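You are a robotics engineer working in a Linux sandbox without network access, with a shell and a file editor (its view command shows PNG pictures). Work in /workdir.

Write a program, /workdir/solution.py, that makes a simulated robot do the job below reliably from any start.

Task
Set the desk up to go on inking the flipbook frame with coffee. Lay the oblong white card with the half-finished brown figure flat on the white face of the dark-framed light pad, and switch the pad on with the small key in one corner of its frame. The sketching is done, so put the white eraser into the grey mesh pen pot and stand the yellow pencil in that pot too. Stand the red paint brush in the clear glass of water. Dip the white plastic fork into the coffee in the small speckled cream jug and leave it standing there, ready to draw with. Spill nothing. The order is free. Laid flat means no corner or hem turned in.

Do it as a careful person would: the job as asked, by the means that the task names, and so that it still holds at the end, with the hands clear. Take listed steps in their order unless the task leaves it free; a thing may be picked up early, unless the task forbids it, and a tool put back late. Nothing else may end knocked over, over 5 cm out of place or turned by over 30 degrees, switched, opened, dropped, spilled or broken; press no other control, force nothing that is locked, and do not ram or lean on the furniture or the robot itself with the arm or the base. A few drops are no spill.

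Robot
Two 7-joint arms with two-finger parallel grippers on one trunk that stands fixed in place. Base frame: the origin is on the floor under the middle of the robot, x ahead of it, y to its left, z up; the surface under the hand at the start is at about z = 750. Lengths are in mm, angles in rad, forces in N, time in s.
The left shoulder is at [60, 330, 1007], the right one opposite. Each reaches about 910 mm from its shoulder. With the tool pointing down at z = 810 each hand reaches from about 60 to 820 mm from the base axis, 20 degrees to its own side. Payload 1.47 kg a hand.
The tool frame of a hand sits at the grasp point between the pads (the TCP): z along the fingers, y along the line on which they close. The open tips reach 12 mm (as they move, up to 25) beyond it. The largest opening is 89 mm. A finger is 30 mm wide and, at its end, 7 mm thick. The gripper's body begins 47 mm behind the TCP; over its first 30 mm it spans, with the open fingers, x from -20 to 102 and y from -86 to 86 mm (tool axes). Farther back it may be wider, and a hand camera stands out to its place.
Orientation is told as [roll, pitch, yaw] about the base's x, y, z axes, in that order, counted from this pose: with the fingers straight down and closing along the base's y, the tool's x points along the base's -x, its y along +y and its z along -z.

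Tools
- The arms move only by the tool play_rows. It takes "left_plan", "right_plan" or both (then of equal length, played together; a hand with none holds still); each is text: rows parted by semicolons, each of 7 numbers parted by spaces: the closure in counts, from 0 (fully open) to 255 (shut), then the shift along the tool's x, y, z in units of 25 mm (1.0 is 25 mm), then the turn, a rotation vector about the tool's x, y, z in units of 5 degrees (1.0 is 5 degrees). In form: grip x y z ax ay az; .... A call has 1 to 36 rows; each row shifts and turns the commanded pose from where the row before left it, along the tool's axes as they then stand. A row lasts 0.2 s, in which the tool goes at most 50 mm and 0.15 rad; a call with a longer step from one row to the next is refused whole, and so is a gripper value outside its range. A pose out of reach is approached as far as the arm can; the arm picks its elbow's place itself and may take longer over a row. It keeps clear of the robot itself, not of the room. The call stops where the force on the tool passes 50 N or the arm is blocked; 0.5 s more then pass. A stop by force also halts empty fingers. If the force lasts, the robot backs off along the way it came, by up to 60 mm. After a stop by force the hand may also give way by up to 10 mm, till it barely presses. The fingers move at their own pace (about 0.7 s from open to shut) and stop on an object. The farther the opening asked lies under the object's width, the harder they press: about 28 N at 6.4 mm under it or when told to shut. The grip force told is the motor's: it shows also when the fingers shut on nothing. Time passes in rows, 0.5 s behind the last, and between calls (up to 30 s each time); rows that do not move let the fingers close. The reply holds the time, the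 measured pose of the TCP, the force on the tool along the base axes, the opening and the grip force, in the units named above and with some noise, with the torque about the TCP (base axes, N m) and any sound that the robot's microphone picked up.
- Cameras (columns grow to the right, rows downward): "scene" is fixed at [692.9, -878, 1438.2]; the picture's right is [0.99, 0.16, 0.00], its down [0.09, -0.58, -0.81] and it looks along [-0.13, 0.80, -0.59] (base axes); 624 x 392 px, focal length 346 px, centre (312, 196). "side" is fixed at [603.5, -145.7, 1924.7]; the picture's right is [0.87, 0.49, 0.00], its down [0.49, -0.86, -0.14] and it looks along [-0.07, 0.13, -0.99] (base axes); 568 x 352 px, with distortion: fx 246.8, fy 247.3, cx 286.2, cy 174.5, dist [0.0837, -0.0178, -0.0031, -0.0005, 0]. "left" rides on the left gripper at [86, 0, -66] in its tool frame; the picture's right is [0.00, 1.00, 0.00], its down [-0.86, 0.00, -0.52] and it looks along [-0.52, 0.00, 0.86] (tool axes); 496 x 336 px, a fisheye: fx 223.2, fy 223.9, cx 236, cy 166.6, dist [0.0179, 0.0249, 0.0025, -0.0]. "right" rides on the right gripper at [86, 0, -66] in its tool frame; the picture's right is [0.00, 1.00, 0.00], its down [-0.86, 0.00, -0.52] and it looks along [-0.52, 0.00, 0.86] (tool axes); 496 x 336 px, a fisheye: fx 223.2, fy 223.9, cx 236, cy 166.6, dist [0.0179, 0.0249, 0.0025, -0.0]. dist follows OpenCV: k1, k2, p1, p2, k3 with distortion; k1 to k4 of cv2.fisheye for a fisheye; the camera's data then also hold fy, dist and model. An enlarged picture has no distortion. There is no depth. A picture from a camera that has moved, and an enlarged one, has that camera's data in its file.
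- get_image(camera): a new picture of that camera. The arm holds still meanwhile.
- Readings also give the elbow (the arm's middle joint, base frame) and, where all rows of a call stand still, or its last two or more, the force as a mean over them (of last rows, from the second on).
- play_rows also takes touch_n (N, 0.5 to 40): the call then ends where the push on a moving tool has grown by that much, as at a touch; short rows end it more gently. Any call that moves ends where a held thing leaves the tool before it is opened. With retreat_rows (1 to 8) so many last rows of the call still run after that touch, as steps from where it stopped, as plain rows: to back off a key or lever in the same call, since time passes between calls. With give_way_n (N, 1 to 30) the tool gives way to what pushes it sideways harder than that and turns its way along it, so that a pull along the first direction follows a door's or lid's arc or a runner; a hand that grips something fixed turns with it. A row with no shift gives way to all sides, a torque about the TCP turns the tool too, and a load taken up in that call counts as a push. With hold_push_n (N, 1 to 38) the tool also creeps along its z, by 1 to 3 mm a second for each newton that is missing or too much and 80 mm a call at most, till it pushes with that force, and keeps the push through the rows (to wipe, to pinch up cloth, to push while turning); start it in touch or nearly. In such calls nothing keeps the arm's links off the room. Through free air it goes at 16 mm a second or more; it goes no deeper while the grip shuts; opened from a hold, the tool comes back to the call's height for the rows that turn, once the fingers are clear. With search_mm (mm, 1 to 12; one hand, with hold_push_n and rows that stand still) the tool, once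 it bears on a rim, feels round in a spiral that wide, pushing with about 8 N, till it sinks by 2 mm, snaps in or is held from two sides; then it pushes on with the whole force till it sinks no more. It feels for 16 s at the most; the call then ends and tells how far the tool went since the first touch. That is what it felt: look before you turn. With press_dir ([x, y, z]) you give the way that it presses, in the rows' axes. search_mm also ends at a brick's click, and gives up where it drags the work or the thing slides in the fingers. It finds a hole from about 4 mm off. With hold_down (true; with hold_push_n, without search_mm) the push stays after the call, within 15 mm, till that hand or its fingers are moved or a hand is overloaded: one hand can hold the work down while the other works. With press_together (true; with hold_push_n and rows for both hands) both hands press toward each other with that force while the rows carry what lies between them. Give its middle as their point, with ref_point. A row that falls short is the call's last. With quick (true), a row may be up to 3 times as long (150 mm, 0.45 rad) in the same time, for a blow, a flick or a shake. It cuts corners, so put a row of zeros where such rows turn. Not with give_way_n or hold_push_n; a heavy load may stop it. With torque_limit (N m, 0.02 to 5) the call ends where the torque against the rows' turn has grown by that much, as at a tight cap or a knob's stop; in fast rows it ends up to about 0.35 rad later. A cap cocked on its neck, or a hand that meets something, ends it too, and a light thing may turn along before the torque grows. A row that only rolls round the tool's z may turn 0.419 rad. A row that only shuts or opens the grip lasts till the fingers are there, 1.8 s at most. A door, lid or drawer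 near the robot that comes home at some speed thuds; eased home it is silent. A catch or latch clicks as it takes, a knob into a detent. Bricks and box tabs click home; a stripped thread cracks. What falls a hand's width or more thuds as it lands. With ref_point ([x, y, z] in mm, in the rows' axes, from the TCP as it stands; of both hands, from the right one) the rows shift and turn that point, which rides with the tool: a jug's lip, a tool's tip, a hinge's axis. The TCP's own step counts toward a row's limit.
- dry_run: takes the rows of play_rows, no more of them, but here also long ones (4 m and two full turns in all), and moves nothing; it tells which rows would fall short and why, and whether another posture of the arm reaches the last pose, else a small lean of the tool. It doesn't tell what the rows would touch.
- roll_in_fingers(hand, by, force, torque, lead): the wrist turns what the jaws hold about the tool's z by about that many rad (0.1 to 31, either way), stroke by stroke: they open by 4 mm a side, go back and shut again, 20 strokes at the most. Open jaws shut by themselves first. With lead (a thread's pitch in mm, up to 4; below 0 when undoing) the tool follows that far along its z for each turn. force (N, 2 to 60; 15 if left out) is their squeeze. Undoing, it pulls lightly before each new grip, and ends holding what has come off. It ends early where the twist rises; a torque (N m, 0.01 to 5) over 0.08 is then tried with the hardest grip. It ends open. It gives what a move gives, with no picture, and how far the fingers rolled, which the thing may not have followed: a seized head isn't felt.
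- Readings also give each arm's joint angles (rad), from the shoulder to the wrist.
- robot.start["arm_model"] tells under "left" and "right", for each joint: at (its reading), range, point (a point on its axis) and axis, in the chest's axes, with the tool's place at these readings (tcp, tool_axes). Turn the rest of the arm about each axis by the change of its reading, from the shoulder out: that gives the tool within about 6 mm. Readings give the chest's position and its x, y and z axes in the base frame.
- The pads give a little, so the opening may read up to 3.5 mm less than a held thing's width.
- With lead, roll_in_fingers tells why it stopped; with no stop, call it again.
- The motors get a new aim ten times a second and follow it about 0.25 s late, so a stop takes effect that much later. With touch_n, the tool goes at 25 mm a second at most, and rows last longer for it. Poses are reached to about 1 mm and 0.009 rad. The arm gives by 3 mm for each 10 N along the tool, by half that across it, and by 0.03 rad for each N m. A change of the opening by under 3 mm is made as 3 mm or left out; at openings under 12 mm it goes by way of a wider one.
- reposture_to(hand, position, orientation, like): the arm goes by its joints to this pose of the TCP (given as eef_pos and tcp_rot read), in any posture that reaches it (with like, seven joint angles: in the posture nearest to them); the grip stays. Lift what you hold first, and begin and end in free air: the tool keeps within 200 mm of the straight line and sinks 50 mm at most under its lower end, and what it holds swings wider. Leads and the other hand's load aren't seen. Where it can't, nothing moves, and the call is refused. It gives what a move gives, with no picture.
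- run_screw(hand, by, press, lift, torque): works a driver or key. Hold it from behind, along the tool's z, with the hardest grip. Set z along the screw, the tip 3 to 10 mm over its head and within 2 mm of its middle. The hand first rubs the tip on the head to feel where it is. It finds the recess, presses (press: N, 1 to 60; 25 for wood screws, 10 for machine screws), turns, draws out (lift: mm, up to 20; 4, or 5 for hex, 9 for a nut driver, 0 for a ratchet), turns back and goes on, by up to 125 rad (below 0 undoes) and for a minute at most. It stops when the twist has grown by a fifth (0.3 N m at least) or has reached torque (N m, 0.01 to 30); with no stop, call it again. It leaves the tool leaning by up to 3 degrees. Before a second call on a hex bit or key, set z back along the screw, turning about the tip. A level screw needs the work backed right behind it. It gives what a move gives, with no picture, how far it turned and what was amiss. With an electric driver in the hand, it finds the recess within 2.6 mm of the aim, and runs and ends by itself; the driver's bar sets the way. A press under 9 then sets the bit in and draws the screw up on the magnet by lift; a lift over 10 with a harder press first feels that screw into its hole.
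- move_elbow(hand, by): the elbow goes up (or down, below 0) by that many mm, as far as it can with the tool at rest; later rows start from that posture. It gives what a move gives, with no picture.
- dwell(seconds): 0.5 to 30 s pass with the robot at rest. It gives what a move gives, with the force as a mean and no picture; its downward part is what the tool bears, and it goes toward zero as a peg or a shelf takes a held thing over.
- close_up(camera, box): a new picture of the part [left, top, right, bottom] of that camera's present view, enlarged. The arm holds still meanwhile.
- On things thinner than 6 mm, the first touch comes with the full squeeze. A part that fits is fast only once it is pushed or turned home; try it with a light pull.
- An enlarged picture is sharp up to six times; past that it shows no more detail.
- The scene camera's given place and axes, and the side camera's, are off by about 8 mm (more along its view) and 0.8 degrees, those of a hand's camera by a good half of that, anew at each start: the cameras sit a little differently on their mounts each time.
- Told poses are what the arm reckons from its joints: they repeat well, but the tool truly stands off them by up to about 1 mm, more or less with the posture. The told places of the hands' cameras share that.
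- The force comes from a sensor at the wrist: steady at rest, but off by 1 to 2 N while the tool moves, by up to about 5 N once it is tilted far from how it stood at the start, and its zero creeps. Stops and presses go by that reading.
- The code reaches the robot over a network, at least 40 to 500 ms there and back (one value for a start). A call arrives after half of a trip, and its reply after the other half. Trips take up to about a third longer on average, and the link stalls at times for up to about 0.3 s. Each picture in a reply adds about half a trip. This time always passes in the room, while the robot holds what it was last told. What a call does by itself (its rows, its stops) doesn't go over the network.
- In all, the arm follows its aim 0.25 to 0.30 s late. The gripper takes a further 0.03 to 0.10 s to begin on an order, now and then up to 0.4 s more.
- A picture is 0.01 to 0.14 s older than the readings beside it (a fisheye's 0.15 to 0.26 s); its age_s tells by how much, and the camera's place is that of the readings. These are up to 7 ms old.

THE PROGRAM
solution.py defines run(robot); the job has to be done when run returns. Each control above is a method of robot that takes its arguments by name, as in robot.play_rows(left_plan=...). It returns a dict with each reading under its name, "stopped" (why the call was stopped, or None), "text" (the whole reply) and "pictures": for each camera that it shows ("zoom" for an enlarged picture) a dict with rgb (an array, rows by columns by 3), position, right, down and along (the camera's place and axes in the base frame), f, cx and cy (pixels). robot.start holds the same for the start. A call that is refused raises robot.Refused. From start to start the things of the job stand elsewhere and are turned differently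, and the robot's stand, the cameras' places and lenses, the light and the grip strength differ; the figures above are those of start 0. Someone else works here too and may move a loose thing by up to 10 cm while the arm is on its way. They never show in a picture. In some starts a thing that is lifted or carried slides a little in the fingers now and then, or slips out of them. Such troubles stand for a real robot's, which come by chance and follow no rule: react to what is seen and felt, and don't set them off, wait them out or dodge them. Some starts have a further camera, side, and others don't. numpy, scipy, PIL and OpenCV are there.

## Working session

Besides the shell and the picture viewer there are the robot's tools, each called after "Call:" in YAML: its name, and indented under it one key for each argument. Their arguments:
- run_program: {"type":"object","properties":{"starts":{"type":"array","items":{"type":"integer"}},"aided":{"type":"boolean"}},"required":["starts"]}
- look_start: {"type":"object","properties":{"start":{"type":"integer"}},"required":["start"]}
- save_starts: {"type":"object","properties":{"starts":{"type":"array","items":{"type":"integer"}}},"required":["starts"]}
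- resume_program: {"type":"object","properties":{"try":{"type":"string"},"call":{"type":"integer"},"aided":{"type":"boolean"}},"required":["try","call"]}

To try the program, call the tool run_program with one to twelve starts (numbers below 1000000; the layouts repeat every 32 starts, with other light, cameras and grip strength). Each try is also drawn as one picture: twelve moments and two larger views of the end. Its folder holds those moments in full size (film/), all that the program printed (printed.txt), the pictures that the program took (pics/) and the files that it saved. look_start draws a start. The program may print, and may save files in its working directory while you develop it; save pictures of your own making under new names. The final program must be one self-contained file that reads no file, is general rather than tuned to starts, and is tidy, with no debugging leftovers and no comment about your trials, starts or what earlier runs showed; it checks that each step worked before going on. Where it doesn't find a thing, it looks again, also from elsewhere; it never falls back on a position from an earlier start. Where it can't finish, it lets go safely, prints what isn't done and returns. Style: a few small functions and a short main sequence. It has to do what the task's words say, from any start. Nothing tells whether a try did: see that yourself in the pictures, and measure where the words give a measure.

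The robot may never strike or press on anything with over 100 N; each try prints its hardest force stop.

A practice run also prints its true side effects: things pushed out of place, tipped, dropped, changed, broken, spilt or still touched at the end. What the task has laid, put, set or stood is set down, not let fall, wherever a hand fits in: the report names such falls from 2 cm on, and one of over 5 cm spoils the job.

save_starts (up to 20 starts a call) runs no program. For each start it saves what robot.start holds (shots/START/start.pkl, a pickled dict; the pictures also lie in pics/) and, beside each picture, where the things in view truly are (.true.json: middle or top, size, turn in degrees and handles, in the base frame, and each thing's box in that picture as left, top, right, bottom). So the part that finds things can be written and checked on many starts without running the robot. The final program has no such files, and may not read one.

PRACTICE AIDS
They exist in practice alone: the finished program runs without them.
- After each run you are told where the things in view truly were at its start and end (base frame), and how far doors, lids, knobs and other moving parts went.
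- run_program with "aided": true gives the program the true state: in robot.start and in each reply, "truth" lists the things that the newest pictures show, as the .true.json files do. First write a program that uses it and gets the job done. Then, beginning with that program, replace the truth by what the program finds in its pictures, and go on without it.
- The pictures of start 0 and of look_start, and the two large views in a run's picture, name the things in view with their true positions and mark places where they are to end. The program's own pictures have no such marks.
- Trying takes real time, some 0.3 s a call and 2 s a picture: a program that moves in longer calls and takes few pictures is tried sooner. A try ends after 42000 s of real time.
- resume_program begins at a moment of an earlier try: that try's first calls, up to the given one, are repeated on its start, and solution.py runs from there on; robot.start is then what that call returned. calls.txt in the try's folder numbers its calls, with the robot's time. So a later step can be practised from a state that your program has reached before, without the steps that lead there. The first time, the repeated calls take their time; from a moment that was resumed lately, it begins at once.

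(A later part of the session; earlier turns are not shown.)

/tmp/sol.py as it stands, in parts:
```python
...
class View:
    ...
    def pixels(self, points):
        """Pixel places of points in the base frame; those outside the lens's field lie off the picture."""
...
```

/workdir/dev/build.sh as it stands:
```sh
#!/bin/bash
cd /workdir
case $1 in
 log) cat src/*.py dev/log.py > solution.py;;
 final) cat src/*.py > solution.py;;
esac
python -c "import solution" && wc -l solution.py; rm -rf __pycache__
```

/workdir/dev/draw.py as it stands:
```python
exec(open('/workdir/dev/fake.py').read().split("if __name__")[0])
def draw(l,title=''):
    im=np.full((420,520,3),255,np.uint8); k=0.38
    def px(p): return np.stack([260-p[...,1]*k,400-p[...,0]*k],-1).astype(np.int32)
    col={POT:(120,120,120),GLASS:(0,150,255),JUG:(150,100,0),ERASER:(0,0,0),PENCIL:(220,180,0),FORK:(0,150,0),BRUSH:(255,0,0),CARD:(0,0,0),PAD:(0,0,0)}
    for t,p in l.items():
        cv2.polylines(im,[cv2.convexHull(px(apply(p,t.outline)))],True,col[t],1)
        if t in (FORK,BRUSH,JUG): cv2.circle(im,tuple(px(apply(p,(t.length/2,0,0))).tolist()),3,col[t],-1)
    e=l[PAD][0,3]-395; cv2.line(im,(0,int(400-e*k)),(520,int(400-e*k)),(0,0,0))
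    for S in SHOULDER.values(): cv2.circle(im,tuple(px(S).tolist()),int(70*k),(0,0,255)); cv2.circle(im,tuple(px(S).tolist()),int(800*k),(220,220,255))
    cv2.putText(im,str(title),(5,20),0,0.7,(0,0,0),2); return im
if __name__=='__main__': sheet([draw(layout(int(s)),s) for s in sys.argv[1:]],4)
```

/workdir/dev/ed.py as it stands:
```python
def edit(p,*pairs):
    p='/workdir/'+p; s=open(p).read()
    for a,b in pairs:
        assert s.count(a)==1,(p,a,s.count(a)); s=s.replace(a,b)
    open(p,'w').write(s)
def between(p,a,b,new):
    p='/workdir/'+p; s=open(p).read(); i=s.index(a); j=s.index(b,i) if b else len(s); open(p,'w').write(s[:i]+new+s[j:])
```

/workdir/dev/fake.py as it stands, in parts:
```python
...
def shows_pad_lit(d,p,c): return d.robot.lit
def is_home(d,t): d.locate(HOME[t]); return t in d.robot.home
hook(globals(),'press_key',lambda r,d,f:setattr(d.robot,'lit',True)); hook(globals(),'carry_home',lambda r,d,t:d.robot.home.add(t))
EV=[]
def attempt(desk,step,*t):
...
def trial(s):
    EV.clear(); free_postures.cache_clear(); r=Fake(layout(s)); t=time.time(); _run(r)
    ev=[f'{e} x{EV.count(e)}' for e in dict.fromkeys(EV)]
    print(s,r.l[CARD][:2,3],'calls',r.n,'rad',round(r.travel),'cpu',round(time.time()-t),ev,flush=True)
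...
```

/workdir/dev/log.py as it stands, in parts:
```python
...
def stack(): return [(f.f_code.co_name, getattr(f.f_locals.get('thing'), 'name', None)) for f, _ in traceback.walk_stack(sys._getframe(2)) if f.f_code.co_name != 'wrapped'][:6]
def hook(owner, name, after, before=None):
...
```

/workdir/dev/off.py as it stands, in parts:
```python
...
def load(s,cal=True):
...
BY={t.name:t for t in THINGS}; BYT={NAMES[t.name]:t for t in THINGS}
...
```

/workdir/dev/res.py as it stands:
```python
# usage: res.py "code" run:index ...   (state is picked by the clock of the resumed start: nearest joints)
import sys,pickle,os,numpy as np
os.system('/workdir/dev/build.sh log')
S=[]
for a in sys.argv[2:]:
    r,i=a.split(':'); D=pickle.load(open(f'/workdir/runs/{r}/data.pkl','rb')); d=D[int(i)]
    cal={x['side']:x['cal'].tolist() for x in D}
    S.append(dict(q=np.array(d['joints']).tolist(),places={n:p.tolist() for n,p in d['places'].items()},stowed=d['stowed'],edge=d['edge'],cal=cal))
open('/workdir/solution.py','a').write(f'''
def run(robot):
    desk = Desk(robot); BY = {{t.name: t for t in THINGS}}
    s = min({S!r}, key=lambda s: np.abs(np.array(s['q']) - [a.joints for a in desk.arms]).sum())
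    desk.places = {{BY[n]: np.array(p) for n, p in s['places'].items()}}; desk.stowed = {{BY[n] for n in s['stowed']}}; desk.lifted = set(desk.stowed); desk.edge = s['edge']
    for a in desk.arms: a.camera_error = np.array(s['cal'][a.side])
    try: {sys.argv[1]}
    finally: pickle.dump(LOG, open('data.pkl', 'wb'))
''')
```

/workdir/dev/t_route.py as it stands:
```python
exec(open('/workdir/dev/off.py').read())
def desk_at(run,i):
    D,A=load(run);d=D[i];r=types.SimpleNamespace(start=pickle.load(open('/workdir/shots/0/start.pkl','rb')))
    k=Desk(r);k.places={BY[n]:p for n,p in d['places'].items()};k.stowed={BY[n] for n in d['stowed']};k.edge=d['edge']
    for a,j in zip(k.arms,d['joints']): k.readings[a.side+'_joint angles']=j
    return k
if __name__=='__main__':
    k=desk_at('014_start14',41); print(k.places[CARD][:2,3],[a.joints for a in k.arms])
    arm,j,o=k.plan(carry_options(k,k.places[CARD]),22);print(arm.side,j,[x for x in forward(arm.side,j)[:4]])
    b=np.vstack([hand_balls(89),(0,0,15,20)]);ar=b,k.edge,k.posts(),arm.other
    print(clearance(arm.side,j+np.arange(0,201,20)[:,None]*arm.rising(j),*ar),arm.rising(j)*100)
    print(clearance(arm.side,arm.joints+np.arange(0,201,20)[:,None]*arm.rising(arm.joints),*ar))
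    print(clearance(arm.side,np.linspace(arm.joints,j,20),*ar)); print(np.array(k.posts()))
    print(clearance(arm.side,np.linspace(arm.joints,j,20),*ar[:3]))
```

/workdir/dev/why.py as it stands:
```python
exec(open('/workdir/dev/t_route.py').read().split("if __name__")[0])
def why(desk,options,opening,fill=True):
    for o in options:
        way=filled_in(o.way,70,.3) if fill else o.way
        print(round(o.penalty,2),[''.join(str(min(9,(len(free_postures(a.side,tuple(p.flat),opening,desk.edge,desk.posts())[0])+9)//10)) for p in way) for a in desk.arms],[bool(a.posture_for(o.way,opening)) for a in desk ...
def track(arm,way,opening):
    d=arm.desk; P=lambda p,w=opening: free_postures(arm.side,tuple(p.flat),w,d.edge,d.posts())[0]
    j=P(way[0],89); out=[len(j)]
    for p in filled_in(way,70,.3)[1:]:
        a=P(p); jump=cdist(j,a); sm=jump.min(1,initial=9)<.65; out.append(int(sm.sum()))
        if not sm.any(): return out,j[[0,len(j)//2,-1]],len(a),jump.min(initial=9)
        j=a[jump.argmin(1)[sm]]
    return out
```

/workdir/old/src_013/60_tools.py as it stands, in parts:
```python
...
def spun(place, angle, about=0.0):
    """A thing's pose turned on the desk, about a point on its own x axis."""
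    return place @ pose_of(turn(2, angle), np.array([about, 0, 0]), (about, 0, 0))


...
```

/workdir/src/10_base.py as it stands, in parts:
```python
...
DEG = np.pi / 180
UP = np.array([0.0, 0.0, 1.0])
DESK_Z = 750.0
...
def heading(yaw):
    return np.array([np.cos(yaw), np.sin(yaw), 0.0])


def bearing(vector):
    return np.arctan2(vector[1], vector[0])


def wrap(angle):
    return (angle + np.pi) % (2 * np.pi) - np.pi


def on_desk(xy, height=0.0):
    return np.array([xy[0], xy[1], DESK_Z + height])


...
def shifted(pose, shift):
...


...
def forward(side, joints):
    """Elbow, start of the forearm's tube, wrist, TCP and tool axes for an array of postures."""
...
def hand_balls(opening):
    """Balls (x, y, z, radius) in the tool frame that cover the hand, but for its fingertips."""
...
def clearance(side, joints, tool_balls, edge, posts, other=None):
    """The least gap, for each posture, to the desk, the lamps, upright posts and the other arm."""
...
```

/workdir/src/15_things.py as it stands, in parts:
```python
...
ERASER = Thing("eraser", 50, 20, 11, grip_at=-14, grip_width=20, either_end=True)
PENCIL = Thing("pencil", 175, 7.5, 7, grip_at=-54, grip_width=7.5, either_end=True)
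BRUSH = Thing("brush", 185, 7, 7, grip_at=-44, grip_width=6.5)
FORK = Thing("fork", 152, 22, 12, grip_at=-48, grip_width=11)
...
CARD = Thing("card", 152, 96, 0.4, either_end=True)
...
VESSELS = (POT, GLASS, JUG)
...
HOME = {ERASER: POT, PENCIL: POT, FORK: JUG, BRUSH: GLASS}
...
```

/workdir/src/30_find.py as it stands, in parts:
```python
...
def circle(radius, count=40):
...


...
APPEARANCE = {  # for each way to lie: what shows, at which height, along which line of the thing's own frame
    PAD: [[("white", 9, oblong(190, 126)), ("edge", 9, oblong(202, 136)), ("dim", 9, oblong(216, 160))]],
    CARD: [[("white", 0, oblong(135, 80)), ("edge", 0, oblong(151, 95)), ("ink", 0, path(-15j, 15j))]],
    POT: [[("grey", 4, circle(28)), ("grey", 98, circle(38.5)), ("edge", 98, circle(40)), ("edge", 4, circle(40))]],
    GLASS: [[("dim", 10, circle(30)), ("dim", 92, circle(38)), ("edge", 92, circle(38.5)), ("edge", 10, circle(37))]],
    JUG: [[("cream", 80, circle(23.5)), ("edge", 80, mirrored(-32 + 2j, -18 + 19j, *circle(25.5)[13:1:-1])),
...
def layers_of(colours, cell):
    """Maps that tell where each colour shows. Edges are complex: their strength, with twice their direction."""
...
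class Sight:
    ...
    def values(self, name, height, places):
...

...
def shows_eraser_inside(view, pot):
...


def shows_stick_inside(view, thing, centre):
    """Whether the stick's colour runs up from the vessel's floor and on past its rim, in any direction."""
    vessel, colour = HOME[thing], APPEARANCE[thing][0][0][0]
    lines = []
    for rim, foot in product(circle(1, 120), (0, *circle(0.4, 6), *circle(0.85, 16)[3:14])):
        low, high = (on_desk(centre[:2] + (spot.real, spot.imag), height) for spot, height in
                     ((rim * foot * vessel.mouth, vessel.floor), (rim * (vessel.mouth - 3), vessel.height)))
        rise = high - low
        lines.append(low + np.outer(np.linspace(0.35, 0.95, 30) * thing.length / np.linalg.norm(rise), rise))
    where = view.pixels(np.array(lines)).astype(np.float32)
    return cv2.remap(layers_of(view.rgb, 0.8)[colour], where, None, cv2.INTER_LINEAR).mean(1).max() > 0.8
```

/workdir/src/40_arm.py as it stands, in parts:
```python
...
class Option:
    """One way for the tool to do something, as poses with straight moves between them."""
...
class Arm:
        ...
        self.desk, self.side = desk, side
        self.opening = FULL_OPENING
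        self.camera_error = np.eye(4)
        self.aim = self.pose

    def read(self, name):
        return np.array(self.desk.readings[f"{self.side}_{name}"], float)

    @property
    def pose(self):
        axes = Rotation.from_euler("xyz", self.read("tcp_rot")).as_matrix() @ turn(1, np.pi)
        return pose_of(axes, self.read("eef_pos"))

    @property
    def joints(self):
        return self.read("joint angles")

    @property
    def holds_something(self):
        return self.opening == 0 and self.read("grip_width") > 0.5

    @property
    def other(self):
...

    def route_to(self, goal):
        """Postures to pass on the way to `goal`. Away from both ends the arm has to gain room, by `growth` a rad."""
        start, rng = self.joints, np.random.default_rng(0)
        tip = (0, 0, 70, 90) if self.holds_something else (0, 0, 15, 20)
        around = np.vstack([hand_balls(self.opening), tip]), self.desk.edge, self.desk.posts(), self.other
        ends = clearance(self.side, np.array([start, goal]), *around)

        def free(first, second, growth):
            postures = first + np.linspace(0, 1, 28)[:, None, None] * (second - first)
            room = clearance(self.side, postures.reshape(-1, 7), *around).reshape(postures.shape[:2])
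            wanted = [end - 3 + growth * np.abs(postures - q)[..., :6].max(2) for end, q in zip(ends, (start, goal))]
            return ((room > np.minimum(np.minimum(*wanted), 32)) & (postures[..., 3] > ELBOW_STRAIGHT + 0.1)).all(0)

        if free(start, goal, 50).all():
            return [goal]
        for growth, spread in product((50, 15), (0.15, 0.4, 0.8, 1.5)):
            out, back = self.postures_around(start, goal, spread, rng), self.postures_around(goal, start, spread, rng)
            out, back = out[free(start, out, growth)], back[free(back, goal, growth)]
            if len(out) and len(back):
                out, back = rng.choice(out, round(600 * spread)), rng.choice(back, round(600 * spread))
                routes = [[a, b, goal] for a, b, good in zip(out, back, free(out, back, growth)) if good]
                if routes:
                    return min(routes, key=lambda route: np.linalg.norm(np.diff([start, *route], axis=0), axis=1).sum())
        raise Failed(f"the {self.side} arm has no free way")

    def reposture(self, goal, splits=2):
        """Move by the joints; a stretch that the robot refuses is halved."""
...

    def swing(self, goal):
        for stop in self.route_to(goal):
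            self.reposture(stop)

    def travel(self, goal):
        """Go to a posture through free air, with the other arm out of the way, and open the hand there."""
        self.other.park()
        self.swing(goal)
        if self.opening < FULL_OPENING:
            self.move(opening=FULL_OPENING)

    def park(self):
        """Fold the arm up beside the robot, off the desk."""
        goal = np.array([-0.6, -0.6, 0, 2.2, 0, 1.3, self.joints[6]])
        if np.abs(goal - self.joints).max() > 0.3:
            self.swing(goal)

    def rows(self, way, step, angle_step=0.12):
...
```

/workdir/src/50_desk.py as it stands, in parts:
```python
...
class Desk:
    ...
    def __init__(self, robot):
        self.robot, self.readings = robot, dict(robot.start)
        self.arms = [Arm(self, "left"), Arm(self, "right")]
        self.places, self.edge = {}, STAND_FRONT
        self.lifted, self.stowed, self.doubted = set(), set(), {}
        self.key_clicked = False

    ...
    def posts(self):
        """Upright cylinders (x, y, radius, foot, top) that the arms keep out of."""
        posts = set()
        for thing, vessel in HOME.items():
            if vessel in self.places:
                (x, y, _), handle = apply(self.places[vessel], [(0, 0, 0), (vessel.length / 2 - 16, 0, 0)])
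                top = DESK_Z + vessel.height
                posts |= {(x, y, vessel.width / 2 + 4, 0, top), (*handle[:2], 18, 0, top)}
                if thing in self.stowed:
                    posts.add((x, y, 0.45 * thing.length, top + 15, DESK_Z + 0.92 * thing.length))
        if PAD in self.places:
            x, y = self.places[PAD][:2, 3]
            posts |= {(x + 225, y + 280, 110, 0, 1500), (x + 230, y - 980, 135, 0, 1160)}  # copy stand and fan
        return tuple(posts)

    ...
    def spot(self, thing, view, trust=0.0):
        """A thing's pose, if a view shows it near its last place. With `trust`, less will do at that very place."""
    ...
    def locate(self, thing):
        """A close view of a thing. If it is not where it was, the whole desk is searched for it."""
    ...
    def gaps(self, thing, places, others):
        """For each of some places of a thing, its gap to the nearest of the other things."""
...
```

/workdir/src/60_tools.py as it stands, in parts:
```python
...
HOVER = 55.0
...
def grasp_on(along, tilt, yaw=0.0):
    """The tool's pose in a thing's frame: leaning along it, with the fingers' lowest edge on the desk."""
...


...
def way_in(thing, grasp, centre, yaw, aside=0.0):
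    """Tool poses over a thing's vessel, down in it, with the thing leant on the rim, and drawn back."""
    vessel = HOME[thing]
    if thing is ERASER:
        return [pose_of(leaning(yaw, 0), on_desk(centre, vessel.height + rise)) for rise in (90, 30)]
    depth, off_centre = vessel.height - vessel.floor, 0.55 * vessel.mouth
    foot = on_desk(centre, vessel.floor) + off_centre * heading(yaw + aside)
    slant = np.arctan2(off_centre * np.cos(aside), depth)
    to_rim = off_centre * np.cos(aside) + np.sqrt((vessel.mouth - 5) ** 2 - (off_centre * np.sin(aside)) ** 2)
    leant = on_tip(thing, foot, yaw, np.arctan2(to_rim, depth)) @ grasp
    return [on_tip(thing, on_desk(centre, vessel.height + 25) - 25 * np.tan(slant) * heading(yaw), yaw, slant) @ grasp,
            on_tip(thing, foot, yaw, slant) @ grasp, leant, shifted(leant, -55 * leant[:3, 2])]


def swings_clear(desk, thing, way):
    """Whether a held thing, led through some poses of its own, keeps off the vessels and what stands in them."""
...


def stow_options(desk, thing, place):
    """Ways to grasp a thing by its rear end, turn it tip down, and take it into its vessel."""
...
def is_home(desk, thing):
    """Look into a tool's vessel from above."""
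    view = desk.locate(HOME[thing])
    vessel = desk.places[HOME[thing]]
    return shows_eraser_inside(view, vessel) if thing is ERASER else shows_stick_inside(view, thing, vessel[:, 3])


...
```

View /workdir/view/a.png

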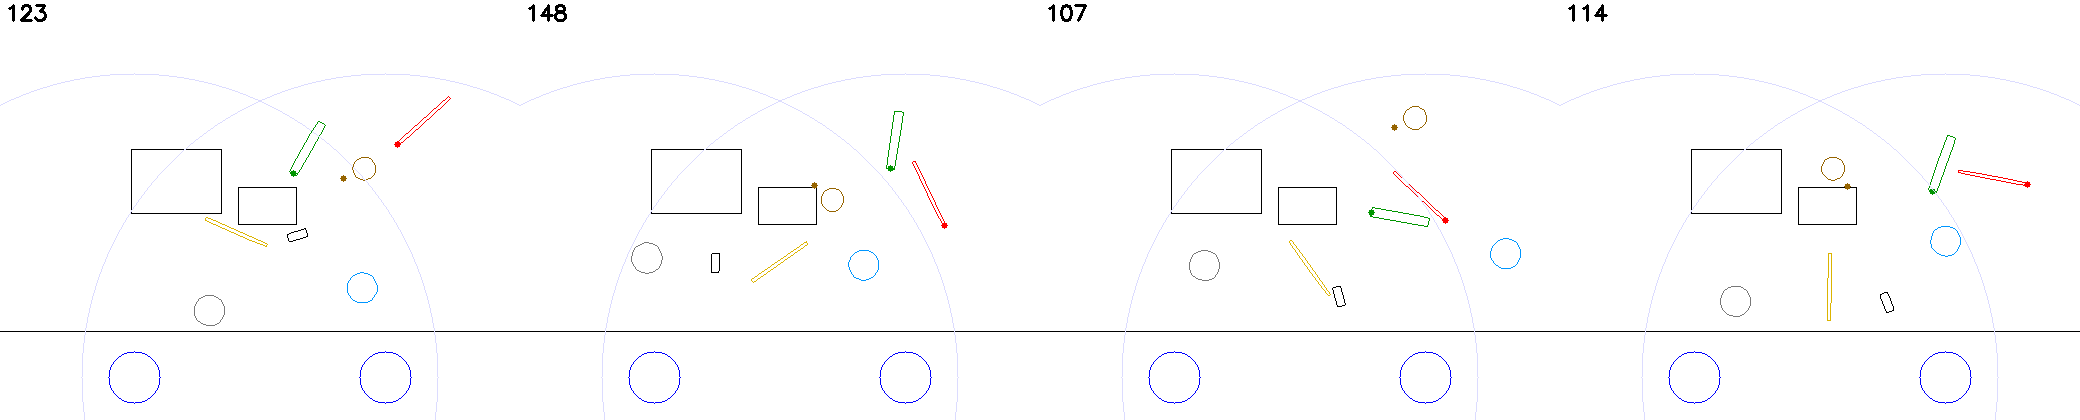

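```bash
cd /workdir && cat > /tmp/e.py <<'E'
exec(open('/workdir/dev/ed.py').read())
edit('src/40_arm.py',
('''    def swing(self, goal):
        for stop in self.route_to(goal):
            self.reposture(stop)
''','''    def swing(self, goal):
        """Go to a posture through free air, if need be by way of the parking posture."""
        try:
            route = self.route(self.joints, goal)
        except Failed:
            route = self.route(self.joints, self.parked) + self.route(self.parked, goal)
        for stop in route:
            self.reposture(stop)
'''),
('"""Go to a posture through free air, with the other arm out of the way, and open the hand there."""','"""Go to a posture, with the other arm out of the way, and open the hand there."""'),
('''        """Fold the arm up beside the robot, off the desk."""
        goal = np.array([-0.6, -0.6, 0, 2.2, 0, 1.3, self.joints[6]])
        if np.abs(goal - self.joints).max() > 0.3:
            self.swing(goal)
''','''        if np.abs(self.parked - self.joints).max() > 0.3:
            self.swing(self.parked)
'''),
('''    @property
    def holds_something''','''    @property
    def parked(self):
        """The posture in which the arm is folded up beside the robot."""
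        return np.array([-0.6, -0.6, 0, 2.2, 0, 1.3, self.joints[6]])

    @property
    def holds_something'''),
("def route_to(self, goal):","def route(self, start, goal):"),("start, rng = self.joints, np.random.default_rng(0)","rng = np.random.default_rng(0)"))
E
python /tmp/e.py; export OMP_NUM_THREADS=1 OPENBLAS_NUM_THREADS=1; cat > /tmp/t.py <<'E'
exec(open('/workdir/dev/fake.py').read().split("if __name__")[0])
hook(globals(),'carry_card',None,lambda d:EV.append(str(d.places[CARD][:2,3])))
def show(r,a,s,g):
    if 'carry_card' in str(stack()) and a.holds_something:
        Q=[s,*r]; P=np.concatenate([np.linspace(x,y,4)[:-1] for x,y in zip(Q,Q[1:])]+[[g]]); print(np.array(Q)); f=forward(a.side,P); print(np.c_[f[3],f[4][:,2,2]].T)
def pre(a,s,g):
    if 'carry_card' in str(stack()) and a.holds_something:
        ar=np.vstack([hand_balls(0), (0,0,70,90)]), a.desk.edge, a.desk.posts()
        print('goal',g,clearance(a.side,np.linspace(s,g,12),*ar,a.other),clearance(a.side,np.linspace(s,g,12),*ar))
hook(Arm,'route',show,pre)
for s in [14,114]: trial(s)
E
timeout 550 python /tmp/t.py | cut -c1-250
```

```text
goal [ 1.6  0.7 -0.8  1.5 -0.2  0.3  2.4] [ 56.3  63.2  47.8  31.4  25.3  23.7 -17.8 -68.6  -1.1 -26.8  67.9  76.7] [ 56.3  63.2  47.8  31.4  25.3  23.7 -17.8 -68.6  -1.1 -26.8  67.9  76.7]
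goal [-0.6 -0.6  0.   2.2  0.   1.3 -0.9] [ 56.3  61.9  54.1  32.2  12.8   4.    8.3  28.4  24.1  -8.2 -17.1  50.5] [ 56.3  61.9  54.1  32.2  12.8   4.    8.3  28.4  24.1  -8.2 -17.1  50.5]
[[ 0.2  1.2 -2.5  2.7  1.1  2.3 -0.9]
 [-0.2  0.2 -1.6  2.1  0.4  2.  -0.9]
 [-0.5 -0.5 -0.2  2.1  0.   1.7 -0.9]
 [-0.6 -0.6  0.   2.2  0.   1.3 -0.9]]
[[ 186.5  149.3  119.3   97.   167.7  234.8  287.   309.7  331.9  353.3]
 [-545.  -541.1 -550.1 -595.1 -580.1 -553.5 -506.2 -515.6 -524.  -530.6]
 [ 999.3  970.7  964.2  978.8  980.6 1024.1 1095.  1101.3 1111.3 1124.5]
 [  -0.6   -0.6   -0.6   -0.6   -0.7   -0.8   -1.    -1.    -1.    -1. ]]
goal [ 1.6  0.7 -0.8  1.5 -0.2  0.3  2.4] [ 50.5  42.2  33.3 -33.6 -25.   -2.1   1.9  24.5  48.   96.3 123.3  76.7] [ 50.5  42.2  33.3 -33.6 -25.   -2.1   1.9  24.5  48.   96.3 123.3  76.7]
[[-0.6 -0.6  0.   2.2  0.   1.3 -0.9]
 [-0.5 -0.5  0.8  1.8 -0.   1.7 -0.5]
 [ 1.3  0.  -0.3  1.7 -0.   0.8  1.5]
 [ 1.6  0.7 -0.8  1.5 -0.2  0.3  2.4]]
[[ 353.3  392.3  401.2  376.1  427.9  453.1  418.9  475.5  516.1  536.3]
 [-530.6 -428.9 -316.1 -204.7 -111.2   18.5  169.2  198.1  224.1  255.9]
 [1124.5 1148.6 1160.3 1162.5 1185.6 1172.5 1141.9 1081.3 1032.5  999.3]
 [  -1.    -1.    -1.    -0.9   -1.    -0.9   -0.8   -0.8   -0.7   -0.6]]
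14 [510.  30.] calls 148 rad 82 cpu 16 ['[ 198. -545.] x1', "F:['swing', 'carry_card', 'lay_card', 'attempt']the right arm has no free way x1"]
goal [ 1.2  0.7 -0.6  1.2 -2.6 -0.5 -1.7] [ 70.2  35.4  13.1 105.2 125.5 118.3  63.5 -75.8 111.8  83.   50.8  49.1] [ 70.2  35.4  13.1 105.2 125.5 118.3  63.5 -75.8 111.8  83.   50.8  49.1]
goal [-0.6 -0.6  0.   2.2  0.   1.3 -0.9] [70.2 79.7 54.1 32.2 12.8  4.   8.3 28.4 36.2 35.1 49.2 99.6] [70.2 79.7 54.1 32.2 12.8  4.   8.3 28.4 36.2 35.1 49.2 99.6]
[[ 0.2  1.2 -2.5  2.7  1.1  2.3 -0.9]
 [-0.2  0.2 -1.4  2.4  0.7  1.8 -1. ]
 [-0.5 -0.5 -0.1  2.2  0.   1.4 -0.9]
 [-0.6 -0.6  0.   2.2  0.   1.3 -0.9]]
[[ 186.5  158.7  162.6  191.4  239.5  295.9  353.8  353.6  353.4  353.3]
 [-545.  -544.5 -538.1 -554.2 -544.3 -548.6 -529.9 -530.3 -530.5 -530.6]
 [ 999.3  942.9  911.2  913.2  932.3  995.8 1109.8 1114.6 1119.5 1124.5]
 [  -0.6   -0.6   -0.5   -0.5   -0.6   -0.9   -1.    -1.    -1.    -1. ]]
goal [ 1.2  0.7 -0.6  1.2 -2.6 -0.5 -1.7] [  99.6  101.9   56.4  -52.6  -75.9 -102.1 -107.9  -85.3  -34.4   -4.4   17.8   49.1] [  99.6  101.9   56.4  -52.6  -75.9 -102.1 -107.9  -85.3  -34.4   -4.4   17.8   49.1]
[[-0.6 -0.6  0.   2.2  0.   1.3 -0.9]
 [-0.7 -0.5 -0.1  2.5 -0.1  1.6 -0.8]
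 [ 1.1  0.6 -0.5  1.6 -2.   0.1 -1.6]
 [ 1.2  0.7 -0.6  1.2 -2.6 -0.5 -1.7]]
[[ 353.3  311.   263.4  213.2  464.4  714.5  578.8  562.8  549.4  543.5]
 [-530.6 -531.3 -522.3 -504.5 -575.4 -273.4  180.7  205.8  209.3  193.5]
 [1124.5 1064.  1013.4  973.7 1015.8 1055.8  973.   987.   993.1  999.3]
 [  -1.    -1.    -1.    -0.9   -0.8   -0.5   -0.4   -0.5   -0.5   -0.6]]
114 [510. -20.] calls 174 rad 101 cpu 16 ['[ 198. -545.] x1', "F:['swing', 'carry_card', 'lay_card', 'attempt']the right arm has no free way x1"]
```

```bash
cd /workdir && python dev/res.py "print(attempt(desk, lay_card))" 017_start14:36; ls runs/017_start14; head -c 300 runs/017_start14/printed.txt
```

```text
1459 solution.py
calls.txt
data.pkl
film
film.png
notes.txt
pics
printed.txt
solution.py
start.pkl
Not done: laying the card on the pad (no arm can get there).
```

Call:
resume_program:
  try: "017_start14"
  call: 205

```text
start 14: the program ran to its end; ended at 472 s after 56 calls; force stops 0; side effects: none; picture: runs/024_start14/film.png
truly, at the start (base frame, mm): half-inked card middle [510.0, 30.0, 750.0], its own corners [[462.0, 106.0, 750.0], [462.0, -46.0, 750.0], [558.0, -46.0, 750.0], [558.0, 106.0, 750.0]], 100% lying open; light pad face top [575.0, 270.0, 759.0], turned -90.0 degrees; eraser middle [258.0, 4.0, 755.0], turned 27.0 degrees; pen pot middle [358.0, 343.0, 799.0], turned -150.0 degrees; pencil middle [372.0, 116.0, 754.0], turned 33.0 degrees; paint brush middle [780.0, -333.0, 753.0], turned -126.0 degrees; rinsing glass middle [447.0, -454.0, 796.0], turned 6.0 degrees; stained plastic fork middle [583.0, -59.0, 756.0], turned 131.0 degrees; small coffee jug middle [598.0, -252.0, 790.0], turned -6.0 degrees; light pad middle [575.0,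 270.0, 754.0], turned -90.0 degrees
truly, at the end (base frame, mm): half-inked card middle [579.0, 270.0, 759.0], its own corners [[525.0, 342.0, 759.0], [537.0, 190.0, 759.0], [633.0, 197.0, 759.0], [621.0, 349.0, 759.0]], 100% lying open; light pad face top [575.0, 270.0, 759.0], turned -90.0 degrees; light pad power key middle [653.0, 167.0, 759.0], slid to -0.0 (shut 0.0, open 2.0); eraser middle [367.0, 347.0, 773.0], turned 32.0 degrees; pen pot middle [358.0, 341.0, 799.0], turned -149.0 degrees; pencil middle [365.0, 354.0, 825.0], turned 61.0 degrees; paint brush middle [472.0, -463.0, 835.0], turned -30.0 degrees; rinsing glass middle [447.0, -454.0, 796.0], turned 6.0 degrees; stained plastic fork middle [574.0, -234.0, 822.0], turned 121.0 degrees; small coffee jug middle [598.0, -252.0, 790.0], turned -6.0 degrees; light pad middle [575.0, 270.0, 754.0], turned -90.0 degrees; blank card middle [765.0, 220.0, 750.0], its own corners [[721.0, 298.0, 750.0], [713.0, 146.0, 750.0], [809.0, 141.0, 750.0], [817.0, 293.0, 750.0]], 100% lying open; blank card middle [768.0, 218.0, 751.0], its own corners [[719.0, 294.0, 751.0], [720.0, 141.0, 751.0], [817.0, 142.0, 751.0], [816.0, 294.0, 751.0]], 100% lying open; blank card middle [771.0, 216.0, 751.0], its own corners [[718.0, 289.0, 751.0], [728.0, 136.0, 751.0], [824.0, 143.0, 751.0], [814.0, 295.0, 751.0]], 100% lying open; lens flap middle [717.0, 550.0, 1081.0], turned to 0.0 degrees (shut 0.0, open 150.0); light pad cord middle [864.0, 338.0, 767.0]
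truly, parts that move: lens flap turns from 0 (shut) to 150 (open) degrees: 0 at the start, 0 to 0 on the way, 0 at the end; shutter button slides from 0 (shut) to 3 (open) mm: -0 at the start, -0 to -0 on the way, -0 at the end; camera carriage slides from -160 (shut) to 40 (open) mm: -0.1 at the start, -0.1 to -0.1 on the way, -0.1 at the end; camera power dial turns from 0 (shut) to 60 (open) degrees: 0 at the start, 0 to 0 on the way, 0 at the end; key lamp switch turns from -8 (shut) to 8 (open) degrees: 8 at the start, 8 to 8 on the way, 8 at the end; green clip tab turns from 0 (shut) to 32 (open) degrees: -0 at the start, -0 to -0 on the way, -0 at the end; desk fan vanes turns from 0 (shut) to 180 (open) degrees: 0 at the start, 0 to 0 on the way, 0 at the end; desk fan speed dial turns from 0 (shut) to 120 (open) degrees: 0 at the start, 0 to 0 on the way, 0 at the end
None
```

```bash
cd /workdir && cat runs/024_start14/notes.txt | cut -c1-170; cat > /tmp/t.py <<'E'
exec(open('/workdir/dev/off.py').read())
def top(view, thing, centre):
    vessel, colour = HOME[thing], APPEARANCE[thing][0][0][0]
    lines = []
    for rim, foot in product(circle(1, 120), (0, *circle(0.4, 6), *circle(0.85, 16)[3:14])):
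        low, high = (on_desk(centre[:2] + (spot.real, spot.imag), height) for spot, height in
                     ((rim * foot * vessel.mouth, vessel.floor), (rim * (vessel.mouth - 3), vessel.height)))
        rise = high - low
        lines.append(low + np.outer(np.linspace(0.35, 0.95, 30) * thing.length / np.linalg.norm(rise), rise))
    lines=np.array(lines); where = view.pixels(lines).astype(np.float32)
    s=cv2.remap(layers_of(view.rgb, 0.8)[colour], where, None, cv2.INTER_LINEAR).mean(1)
    t=(lines[s>.8,-1]-centre[:3])[:,:2]
    return round(float(s.max()),2),len(t),len(t) and (round(bearing(t.mean(0))/DEG),round(np.hypot(*t.mean(0))),round(np.linalg.norm(t-t.mean(0),axis=1).max()))
for r in [f'017_start{s}' for s in (13,14,17,18,19,1)]+[f'014_start{s}' for s in (3,7,15,16)]:
    D,A=load(r);o=[]
    for i,d in enumerate(D[:-1]):
        n=dict(d['tag']).get('is_home')
        if n and n!='eraser': th=BY[n]; o.append(f"{n[0]}{'*'*(n in d['stowed'])}{top(d['view'],th,D[i+1]['places'][HOME[th].name][:,3])}")
    print(r,' '.join(sorted(o)))
E
python /tmp/t.py
```

```text
[357s c3 #0] find card locate 0.98 [512.4  33.8  92.2] 
[357s c3 #0] card_on_pad  -216.29
[376s c8 #0] PLAN ('slide_card', None) right tilt 18.0 pen 0.63 [ 0.7  0.9  0.2  1.1  2.7 -1.   1. ]
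[378s c10 #1] find card confirm 0.95 [515.2  35.6  92.2] 
[382s c12 #1]   move slide_card touch [-0.7 -0.3  5.5] F [0.7 0.1 0.7] w 60.8
[404s c19 #2] find card locate 0.96 [ 202.8 -544.4   93.5] 
[404s c19 #2] card_on_pad  -864.47
[412s c23 #2] PLAN ('carry_card', None) right tilt 51.0 pen 2.07 [ 0.4  1.1 -2.3  2.9  1.3  2.1 -1. ]
[415s c26 #3] find card confirm 0.88 [ 204.  -543.6   93.5] 
[420s c28 #3]   move carry_card  [0.9 0.8 1. ] F [0.9 0.1 0.2] w 48.3
[422s c29 #3]   move carry_card  [0.6 0.6 0.9] F [1.  0.1 0.1] w 1.6
[455s c44 #4] find card locate 0.92 [577.8 269.2 109.2] 
[455s c44 #4] card_on_pad  -6.11
[458s c46 #4] PLAN ('slide_card', None) left tilt 6.0 pen 0.21 [ 0.1  0.3  0.   2.  -0.1  0.7  0.5]
[459s c48 #5] find card confirm 0.85 [578.2 269.4 -71. ] 
[464s c50 #5]   move slide_card touch [ 0.1 -0.2  5.2] F [-0.2  0.2  0.1] w 60.8
[472s c56 #6] find card locate 0.92 [577.4 269.  -85.6] 
[472s c56 #6] card_on_pad  10.89
017_start13 b(0.0, 0, 0) b(0.0, 0, 0) b*(1.0, 15, (127, 66, 13)) b*(1.0, 18, (131, 66, 13)) f(0.29, 0, 0) f(0.34, 0, 0) f*(1.0, 63, (121, 38, 11)) f*(1.0, 63, (121, 38, 11)) p(0.0, 0, 0) p*(1.0, 18, (119, 55, 10)) p*(1.0, 20, (118, 56, 9))
017_start14 b(0.19, 0, 0) b*(1.0, 21, (-28, 67, 14)) b*(1.0, 22, (-27, 68, 14)) f(0.0, 0, 0) f*(1.0, 63, (122, 38, 11)) f*(1.0, 63, (122, 38, 11)) p(0.0, 0, 0) p*(1.0, 19, (61, 55, 9)) p*(1.0, 20, (61, 56, 9))
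017_start17 b(0.24, 0, 0) b*(1.0, 14, (92, 68, 14)) b*(1.0, 15, (92, 67, 13)) f(0.03, 0, 0) f*(1.0, 41, (-35, 36, 12)) f*(1.0, 56, (-34, 37, 11)) p(0.0, 0, 0) p*(1.0, 15, (-117, 56, 9)) p*(1.0, 16, (-117, 56, 9))
017_start18 b(0.0, 0, 0) b(0.0, 0, 0) b(0.08, 0, 0) b*(1.0, 15, (-94, 67, 13)) b*(1.0, 17, (-95, 66, 13)) f(0.24, 0, 0) f(0.27, 0, 0) f*(1.0, 57, (-35, 38, 11)) f*(1.0, 57, (-36, 37, 10)) p(0.0, 0, 0) p*(1.0, 19, (-80, 56, 9)) p*(1.0, 19, (-80, 56, 9))
017_start19 b(0.0, 0, 0) b*(1.0, 15, (59, 67, 13)) b*(1.0, 16, (58, 67, 13)) f(0.04, 0, 0) f*(0.99, 34, (-32, 34, 9)) f*(1.0, 35, (-32, 34, 9)) p(0.0, 0, 0) p*(1.0, 23, (87, 56, 10)) p*(1.0, 24, (87, 56, 10))
017_start1 b(0.0, 0, 0) b(0.03, 0, 0) b*(1.0, 15, (-94, 67, 13)) b*(1.0, 17, (-95, 66, 13)) f(0.37, 0, 0) f*(1.0, 59, (-34, 38, 11)) f*(1.0, 62, (-35, 38, 11)) p(0.0, 0, 0) p*(1.0, 21, (124, 56, 9)) p*(1.0, 25, (126, 56, 10))
014_start3 b(0.0, 0, 0) b(0.0, 0, 0) b(0.0, 0, 0) b(0.0, 0, 0) b(0.0, 0, 0) b(0.0, 0, 0) b(0.0, 0, 0) b(0.0, 0, 0) b(0.0, 0, 0) b(0.0, 0, 0) b(0.0, 0, 0) b*(0.0, 0, 0) b*(0.0, 0, 0) b*(0.0, 0, 0) b*(0.0, 0, 0) b*(0.0, 0, 0) b*(0.0, 0, 0) b*(0.0, 0, 0) b*(0.0, 0, 0) b*(0.0, 0, 0) b*(0.0, 0, 0) b*(0.0, 0, 0) b*(0.0, 0, 0) b*(0.0, 0, 0) b*(0.0, 0, 0) b*(0.27, 0, 0) b*(0.28, 0, 0) b*(0.48, 0, 0) b*(0.59, 0, 0) b*(0.72, 0, 0) b*(0.77, 0, 0) b*(0.92, 3, (59, 79, 3)) b*(1.0, 15, (58, 66, 13)) b*(1.0, 17, (58, 66, 13)) b*(1.0, 19, (58, 67, 13)) b*(1.0, 4, (59, 79, 2)) b*(1.0, 4, (59, 79, 2)) b*(1.0, 4, (60, 79, 4)) b*(1.0, 46, (76, 77, 24)) b*(1.0, 48, (76, 77, 23)) f(0.39, 0, 0) f*(0.98, 37, (24, 37, 10)) f*(1.0, 81, (32, 38, 12)) p(0.0, 0, 0) p*(0.97, 16, (97, 55, 10)) p*(1.0, 17, (98, 55, 9))
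014_start7 b(0.0, 0, 0) b(0.0, 0, 0) b*(1.0, 16, (-91, 68, 14)) b*(1.0, 17, (-90, 66, 13)) f(0.07, 0, 0) f*(1.0, 25, (-15, 34, 9)) f*(1.0, 39, (-17, 36, 11)) p(0.0, 0, 0) p*(1.0, 15, (60, 56, 9)) p*(1.0, 16, (60, 56, 9))
014_start15 b(0.0, 0, 0) b(0.0, 0, 0) b(0.0, 0, 0) b*(1.0, 13, (91, 65, 14)) b*(1.0, 13, (91, 65, 14)) f(0.58, 0, 0) f*(1.0, 56, (60, 38, 10)) f*(1.0, 61, (59, 38, 11)) p(0.0, 0, 0) p(0.03, 0, 0) p(0.07, 0, 0) p*(1.0, 17, (-95, 56, 9)) p*(1.0, 20, (-91, 56, 9))
014_start16 b(0.0, 0, 0) b*(1.0, 16, (88, 69, 15)) b*(1.0, 16, (89, 67, 14)) f(0.26, 0, 0) f*(1.0, 53, (58, 37, 11)) f*(1.0, 59, (58, 37, 11)) p(0.0, 0, 0) p*(1.0, 18, (94, 56, 10)) p*(1.0, 21, (93, 55, 10))
```

```bash
cd /workdir && cat > /tmp/e.py <<'E'
exec(open('/workdir/dev/ed.py').read())
edit('src/30_find.py',
('''def shows_stick_inside(view, thing, centre):
    """Whether the stick's colour runs up from the vessel's floor and on past its rim, in any direction."""
''','''def standing_stick(view, thing, centre):
    """Where a stick's top is, from its vessel's centre, if its colour runs from the floor up past the rim."""
'''),
('''    where = view.pixels(np.array(lines)).astype(np.float32)
    return cv2.remap(layers_of(view.rgb, 0.8)[colour], where, None, cv2.INTER_LINEAR).mean(1).max() > 0.8
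''','''    lines, tinted = np.array(lines), layers_of(view.rgb, 0.8)[colour]
    fits = cv2.remap(tinted, view.pixels(lines).astype(np.float32), None, cv2.INTER_LINEAR).mean(1) > 0.8
    return lines[fits, -1].mean(0) - centre if fits.any() else None
'''))
edit('src/50_desk.py',
("""        self.lifted, self.stowed, self.doubted = set(), set(), {}
""","""        self.lifted, self.stowed, self.tops, self.doubted = set(), set(), {}, {}
"""),
("""                if thing in self.stowed:
                    posts.add((x, y, 0.45 * thing.length, top + 15, DESK_Z + 0.92 * thing.length))
""","""                if thing in self.stowed:
                    lean = self.tops.get(thing)
                    x, y, spread = (x, y, 0.45) if lean is None else (x + lean[0], y + lean[1], 0.2)
                    posts.add((x, y, spread * thing.length, top + 10, DESK_Z + 0.92 * thing.length))
"""))
edit('src/60_tools.py',
("""    return shows_eraser_inside(view, vessel) if thing is ERASER else shows_stick_inside(view, thing, vessel[:, 3])
""","""    if thing is ERASER:
        return shows_eraser_inside(view, vessel)
    desk.tops[thing] = standing_stick(view, thing, vessel[:3, 3])
    return desk.tops[thing] is not None
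"""))
edit('dev/fake.py',("def is_home(d,t): d.locate(HOME[t]); return t in d.robot.home","""def is_home(d,t):
    d.locate(HOME[t]); d.tops[t]=getattr(d.robot,t.name,None); return t in d.robot.home
hook(globals(),'stand_in',lambda r,d,a,t,g,yaw:setattr(d.robot,t.name,-heading(yaw)*{BRUSH:67,FORK:38,PENCIL:56}[t]))"""))
E
python /tmp/e.py; export OMP_NUM_THREADS=1 OPENBLAS_NUM_THREADS=1; (timeout 560 python dev/fake.py 0:10,100:150 > /tmp/f1.txt 2>&1 &) ; timeout 560 python dev/fake.py 10:20,150:200 > /tmp/f2.txt 2>&1; sleep 5; cat /tmp/f1.txt /tmp/f2.txt | grep -c calls;  cat /tmp/f1.txt /tmp/f2.txt | grep -E "F:|Not done|Error" | cut -c1-200
```

```text
85
Not done: putting the brush into the glass (no arm can get there).
106 [660.  30.] calls 141 rad 74 cpu 6 ['bring brush x2', 'rake_ brush x2', "F:['bring_within_reach', 'stow', 'attempt', 'work_through']no arm can get there x2", 'bring fork x2', 'rake_ fork x1']
Not done: putting the eraser into the pen pot (no arm can get there).
108 [510.  30.] calls 148 rad 81 cpu 19 ['bring eraser x2', 'rake_ eraser x2', "F:['bring_within_reach', 'stow', 'attempt', 'work_through']no arm can get there x2"]
Not done: laying the card on the pad (there is no free way to slide the card to the desk's edge).
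123 [510. -20.] calls 167 rad 97 cpu 37 ['bring brush x1', "F:['attempt', 'work_through', 'run', 'trial']there is no free way to slide  x2"]
Not done: putting the fork into the jug (no arm can get there).
157 [510. -20.] calls 147 rad 81 cpu 61 ['bring fork x3', 'rake_ fork x3', "F:['bring_within_reach', 'stow', 'attempt', 'work_through']no arm can get there x2"]
Not done: putting the fork into the jug (no arm can get there).
171 [660. -70.] calls 150 rad 74 cpu 64 ['bring brush x1', 'bring fork x3', 'rake_ fork x3', "F:['bring_within_reach', 'stow', 'attempt', 'work_through']no arm can get there x2"]
Not done: putting the fork into the jug (no arm can get there).
179 [710.  30.] calls 112 rad 60 cpu 8 ['bring fork x2', 'rake_ fork x2', "F:['bring_within_reach', 'stow', 'attempt', 'work_through']no arm can get there x2"]
```

```bash
cd /workdir && pkill -f fake.py; cat > /tmp/t.py <<'E'
exec(open('/workdir/dev/why.py').read())
exec(open('/workdir/dev/fake.py').read().split("if __name__")[0])
def pre(d,t):
    if t.name!=sys.argv[2]: return
    print(d.tops.values(),[t.name for t in d.stowed],{t.name:p[:2,3] for t,p in d.places.items()})
    for tilt in (55,42,28):
        print(tilt);why(d,[Option(y,way_in(t,grasp_on(t.grip_at,tilt*DEG),d.places[HOME[t]][:,3],y*DEG)) for y in range(-90,120,30)],33,False)
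    sys.exit()
hook(globals(),'rake_options',None,pre)
trial(int(sys.argv[1]))
E
python /tmp/t.py 157 fork;python /tmp/t.py 171 fork
```

```text
dict_values([None, array([ 33.5, -58. ,  -0. ]), None]) ['eraser', 'brush'] {'card': array([510., -20.]), 'light pad': array([575., 220.]), 'pen pot': array([312.6, 419.2]), 'glass': array([ 449.9, -251.5]), 'jug': array([ 522.9, -340.6]), 'eraser': array([420.8, 121.6]), 'pencil': array([ 626.9, -101.4]), 'fork': array([402.2, -97.1]), 'brush': array([ 667. , -195.6])}
55
-90 ['0000', '9009'] [False, False]
-60 ['0000', '9909'] [False, False]
-30 ['0000', '9909'] [False, False]
0 ['0000', '9009'] [False, False]
30 ['0000', '9009'] [False, False]
60 ['0000', '9009'] [False, False]
90 ['0000', '9009'] [False, False]
42
-90 ['0000', '9000'] [False, False]
-60 ['0000', '9909'] [False, False]
-30 ['0000', '9909'] [False, False]
0 ['0000', '9009'] [False, False]
30 ['0000', '9000'] [False, False]
60 ['0000', '9000'] [False, False]
90 ['0000', '9000'] [False, False]
28
-90 ['0000', '9009'] [False, False]
-60 ['0000', '9909'] [False, False]
-30 ['0000', '7809'] [False, False]
0 ['0000', '0001'] [False, False]
30 ['0000', '7000'] [False, False]
60 ['0000', '9000'] [False, False]
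90 ['9000', '9000'] [False, False]
dict_values([None, array([33.5, 58. , -0. ]), None]) ['eraser', 'brush'] {'card': array([660., -70.]), 'light pad': array([725., 170.]), 'pen pot': array([582.5, 217.8]), 'glass': array([ 629.1, -416.8]), 'jug': array([ 700.9, -339.3]), 'eraser': array([530.8, 112.9]), 'pencil': array([448.9, -55.7]), 'fork': array([ 486.9, -326.5]), 'brush': array([ 590., -520.])}
55
-90 ['0000', '7007'] [False, False]
-60 ['0000', '0006'] [False, False]
-30 ['0000', '0000'] [False, False]
0 ['0000', '0000'] [False, False]
30 ['0000', '0001'] [False, False]
60 ['0000', '0006'] [False, False]
90 ['0000', '7007'] [False, False]
42
-90 ['0000', '7000'] [False, False]
-60 ['0000', '0000'] [False, False]
-30 ['0000', '0000'] [False, False]
0 ['0000', '0000'] [False, False]
30 ['0000', '0000'] [False, False]
60 ['0000', '0000'] [False, False]
90 ['0000', '7000'] [False, False]
28
-90 ['0000', '7000'] [False, False]
-60 ['0000', '0000'] [False, False]
-30 ['0000', '0000'] [False, False]
0 ['0000', '0000'] [False, False]
30 ['0000', '0000'] [False, False]
60 ['0000', '0000'] [False, False]
90 ['0000', '8000'] [False, False]
```

```bash
cd /workdir && cat > /tmp/e.py <<'E'
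exec(open('/workdir/dev/ed.py').read())
between('src/60_tools.py','def stow_options','def shift_options','''def stow_options(desk, thing, place):
    """Ways to grasp a thing by its rear end and stand it in its vessel, best leaning where it is in nothing's way."""
    options, vessel = [], desk.places[HOME[thing]]
    tilts, yaws = np.array([60, 50] if thing is ERASER else [55, 42, 28, 14]) * DEG, np.arange(12) * 30 * DEG
    room = desk.gaps(HOME[thing], [shifted(vessel, -60 * heading(yaw)) for yaw in yaws], (*VESSELS, CARD))
    for flip, tilt, (yaw, gap) in product(range(1 + thing.either_end), tilts, zip(yaws, room)):
        lying, grasp = spun(place, flip * np.pi), grasp_on(thing.grip_at, tilt)
        tool, inward = lying @ grasp, way_in(thing, grasp, vessel[:, 3], yaw)
        penalty = 0.5 * abs(wrap(yaw - bearing(lying[:, 0]))) + 3 * (tilts[0] - tilt) + max(70 - gap, 0) / 25
        for lift, share in ((20, 0.2), (20, 0.6), (125, 0.4)):
            raised = shifted(inward[0], (1 - share) * (tool - inward[0])[:3, 3] * [1, 1, 0])
            way = [shifted(tool, HOVER * UP), tool, shifted(tool, lift * UP), raised, *inward]
            if swings_clear(desk, thing, way[2:5] @ np.linalg.inv(grasp)):
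                options.append(Option(penalty + share + lift / 200, way, (grasp, yaw)))
    return options


''')
E
python /tmp/e.py; dev/build.sh log; export OMP_NUM_THREADS=1 OPENBLAS_NUM_THREADS=1; (timeout 560 python dev/fake.py 157,0:10,200:250 > /tmp/f1.txt 2>&1 &) ; timeout 560 python dev/fake.py 171,10:20,250:300 > /tmp/f2.txt 2>&1; sleep 5; cat /tmp/f1.txt /tmp/f2.txt | grep -c calls;  cat /tmp/f1.txt /tmp/f2.txt | grep -E "F:|Not done|Error" | cut -c1-200
```

```text
1466 solution.py
71
Not done: laying the card on the pad (there is no free way to slide the card to the desk's edge).
211 [510. -20.] calls 162 rad 93 cpu 111 ['bring brush x1', "F:['attempt', 'work_through', 'run', 'trial']there is no free way to slide  x2"]
Not done: laying the card on the pad (there is no free way to slide the card to the desk's edge).
212 [510. -20.] calls 141 rad 76 cpu 34 ["F:['attempt', 'work_through', 'run', 'trial']there is no free way to slide  x2"]
Not done: laying the card on the pad (there is no free way to slide the card to the desk's edge).
214 [510. -70.] calls 119 rad 72 cpu 49 ["F:['attempt', 'work_through', 'run', 'trial']there is no free way to slide  x2"]
Not done: putting the brush into the glass (no arm can get there).
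262 [660.  30.] calls 138 rad 69 cpu 15 ['bring brush x2', 'rake_ brush x2', "F:['bring_within_reach', 'stow', 'attempt', 'work_through']no arm can get there x2"]
Not done: laying the card on the pad (there is no free way to slide the card to the desk's edge).
272 [510. -20.] calls 139 rad 87 cpu 75 ["F:['attempt', 'work_through', 'run', 'trial']there is no free way to slide  x2"]
```

```bash
cd /workdir && pkill -f fake.py; python dev/draw.py 211 212 214 272 262 123 179 106
```

```text
(no output)
```

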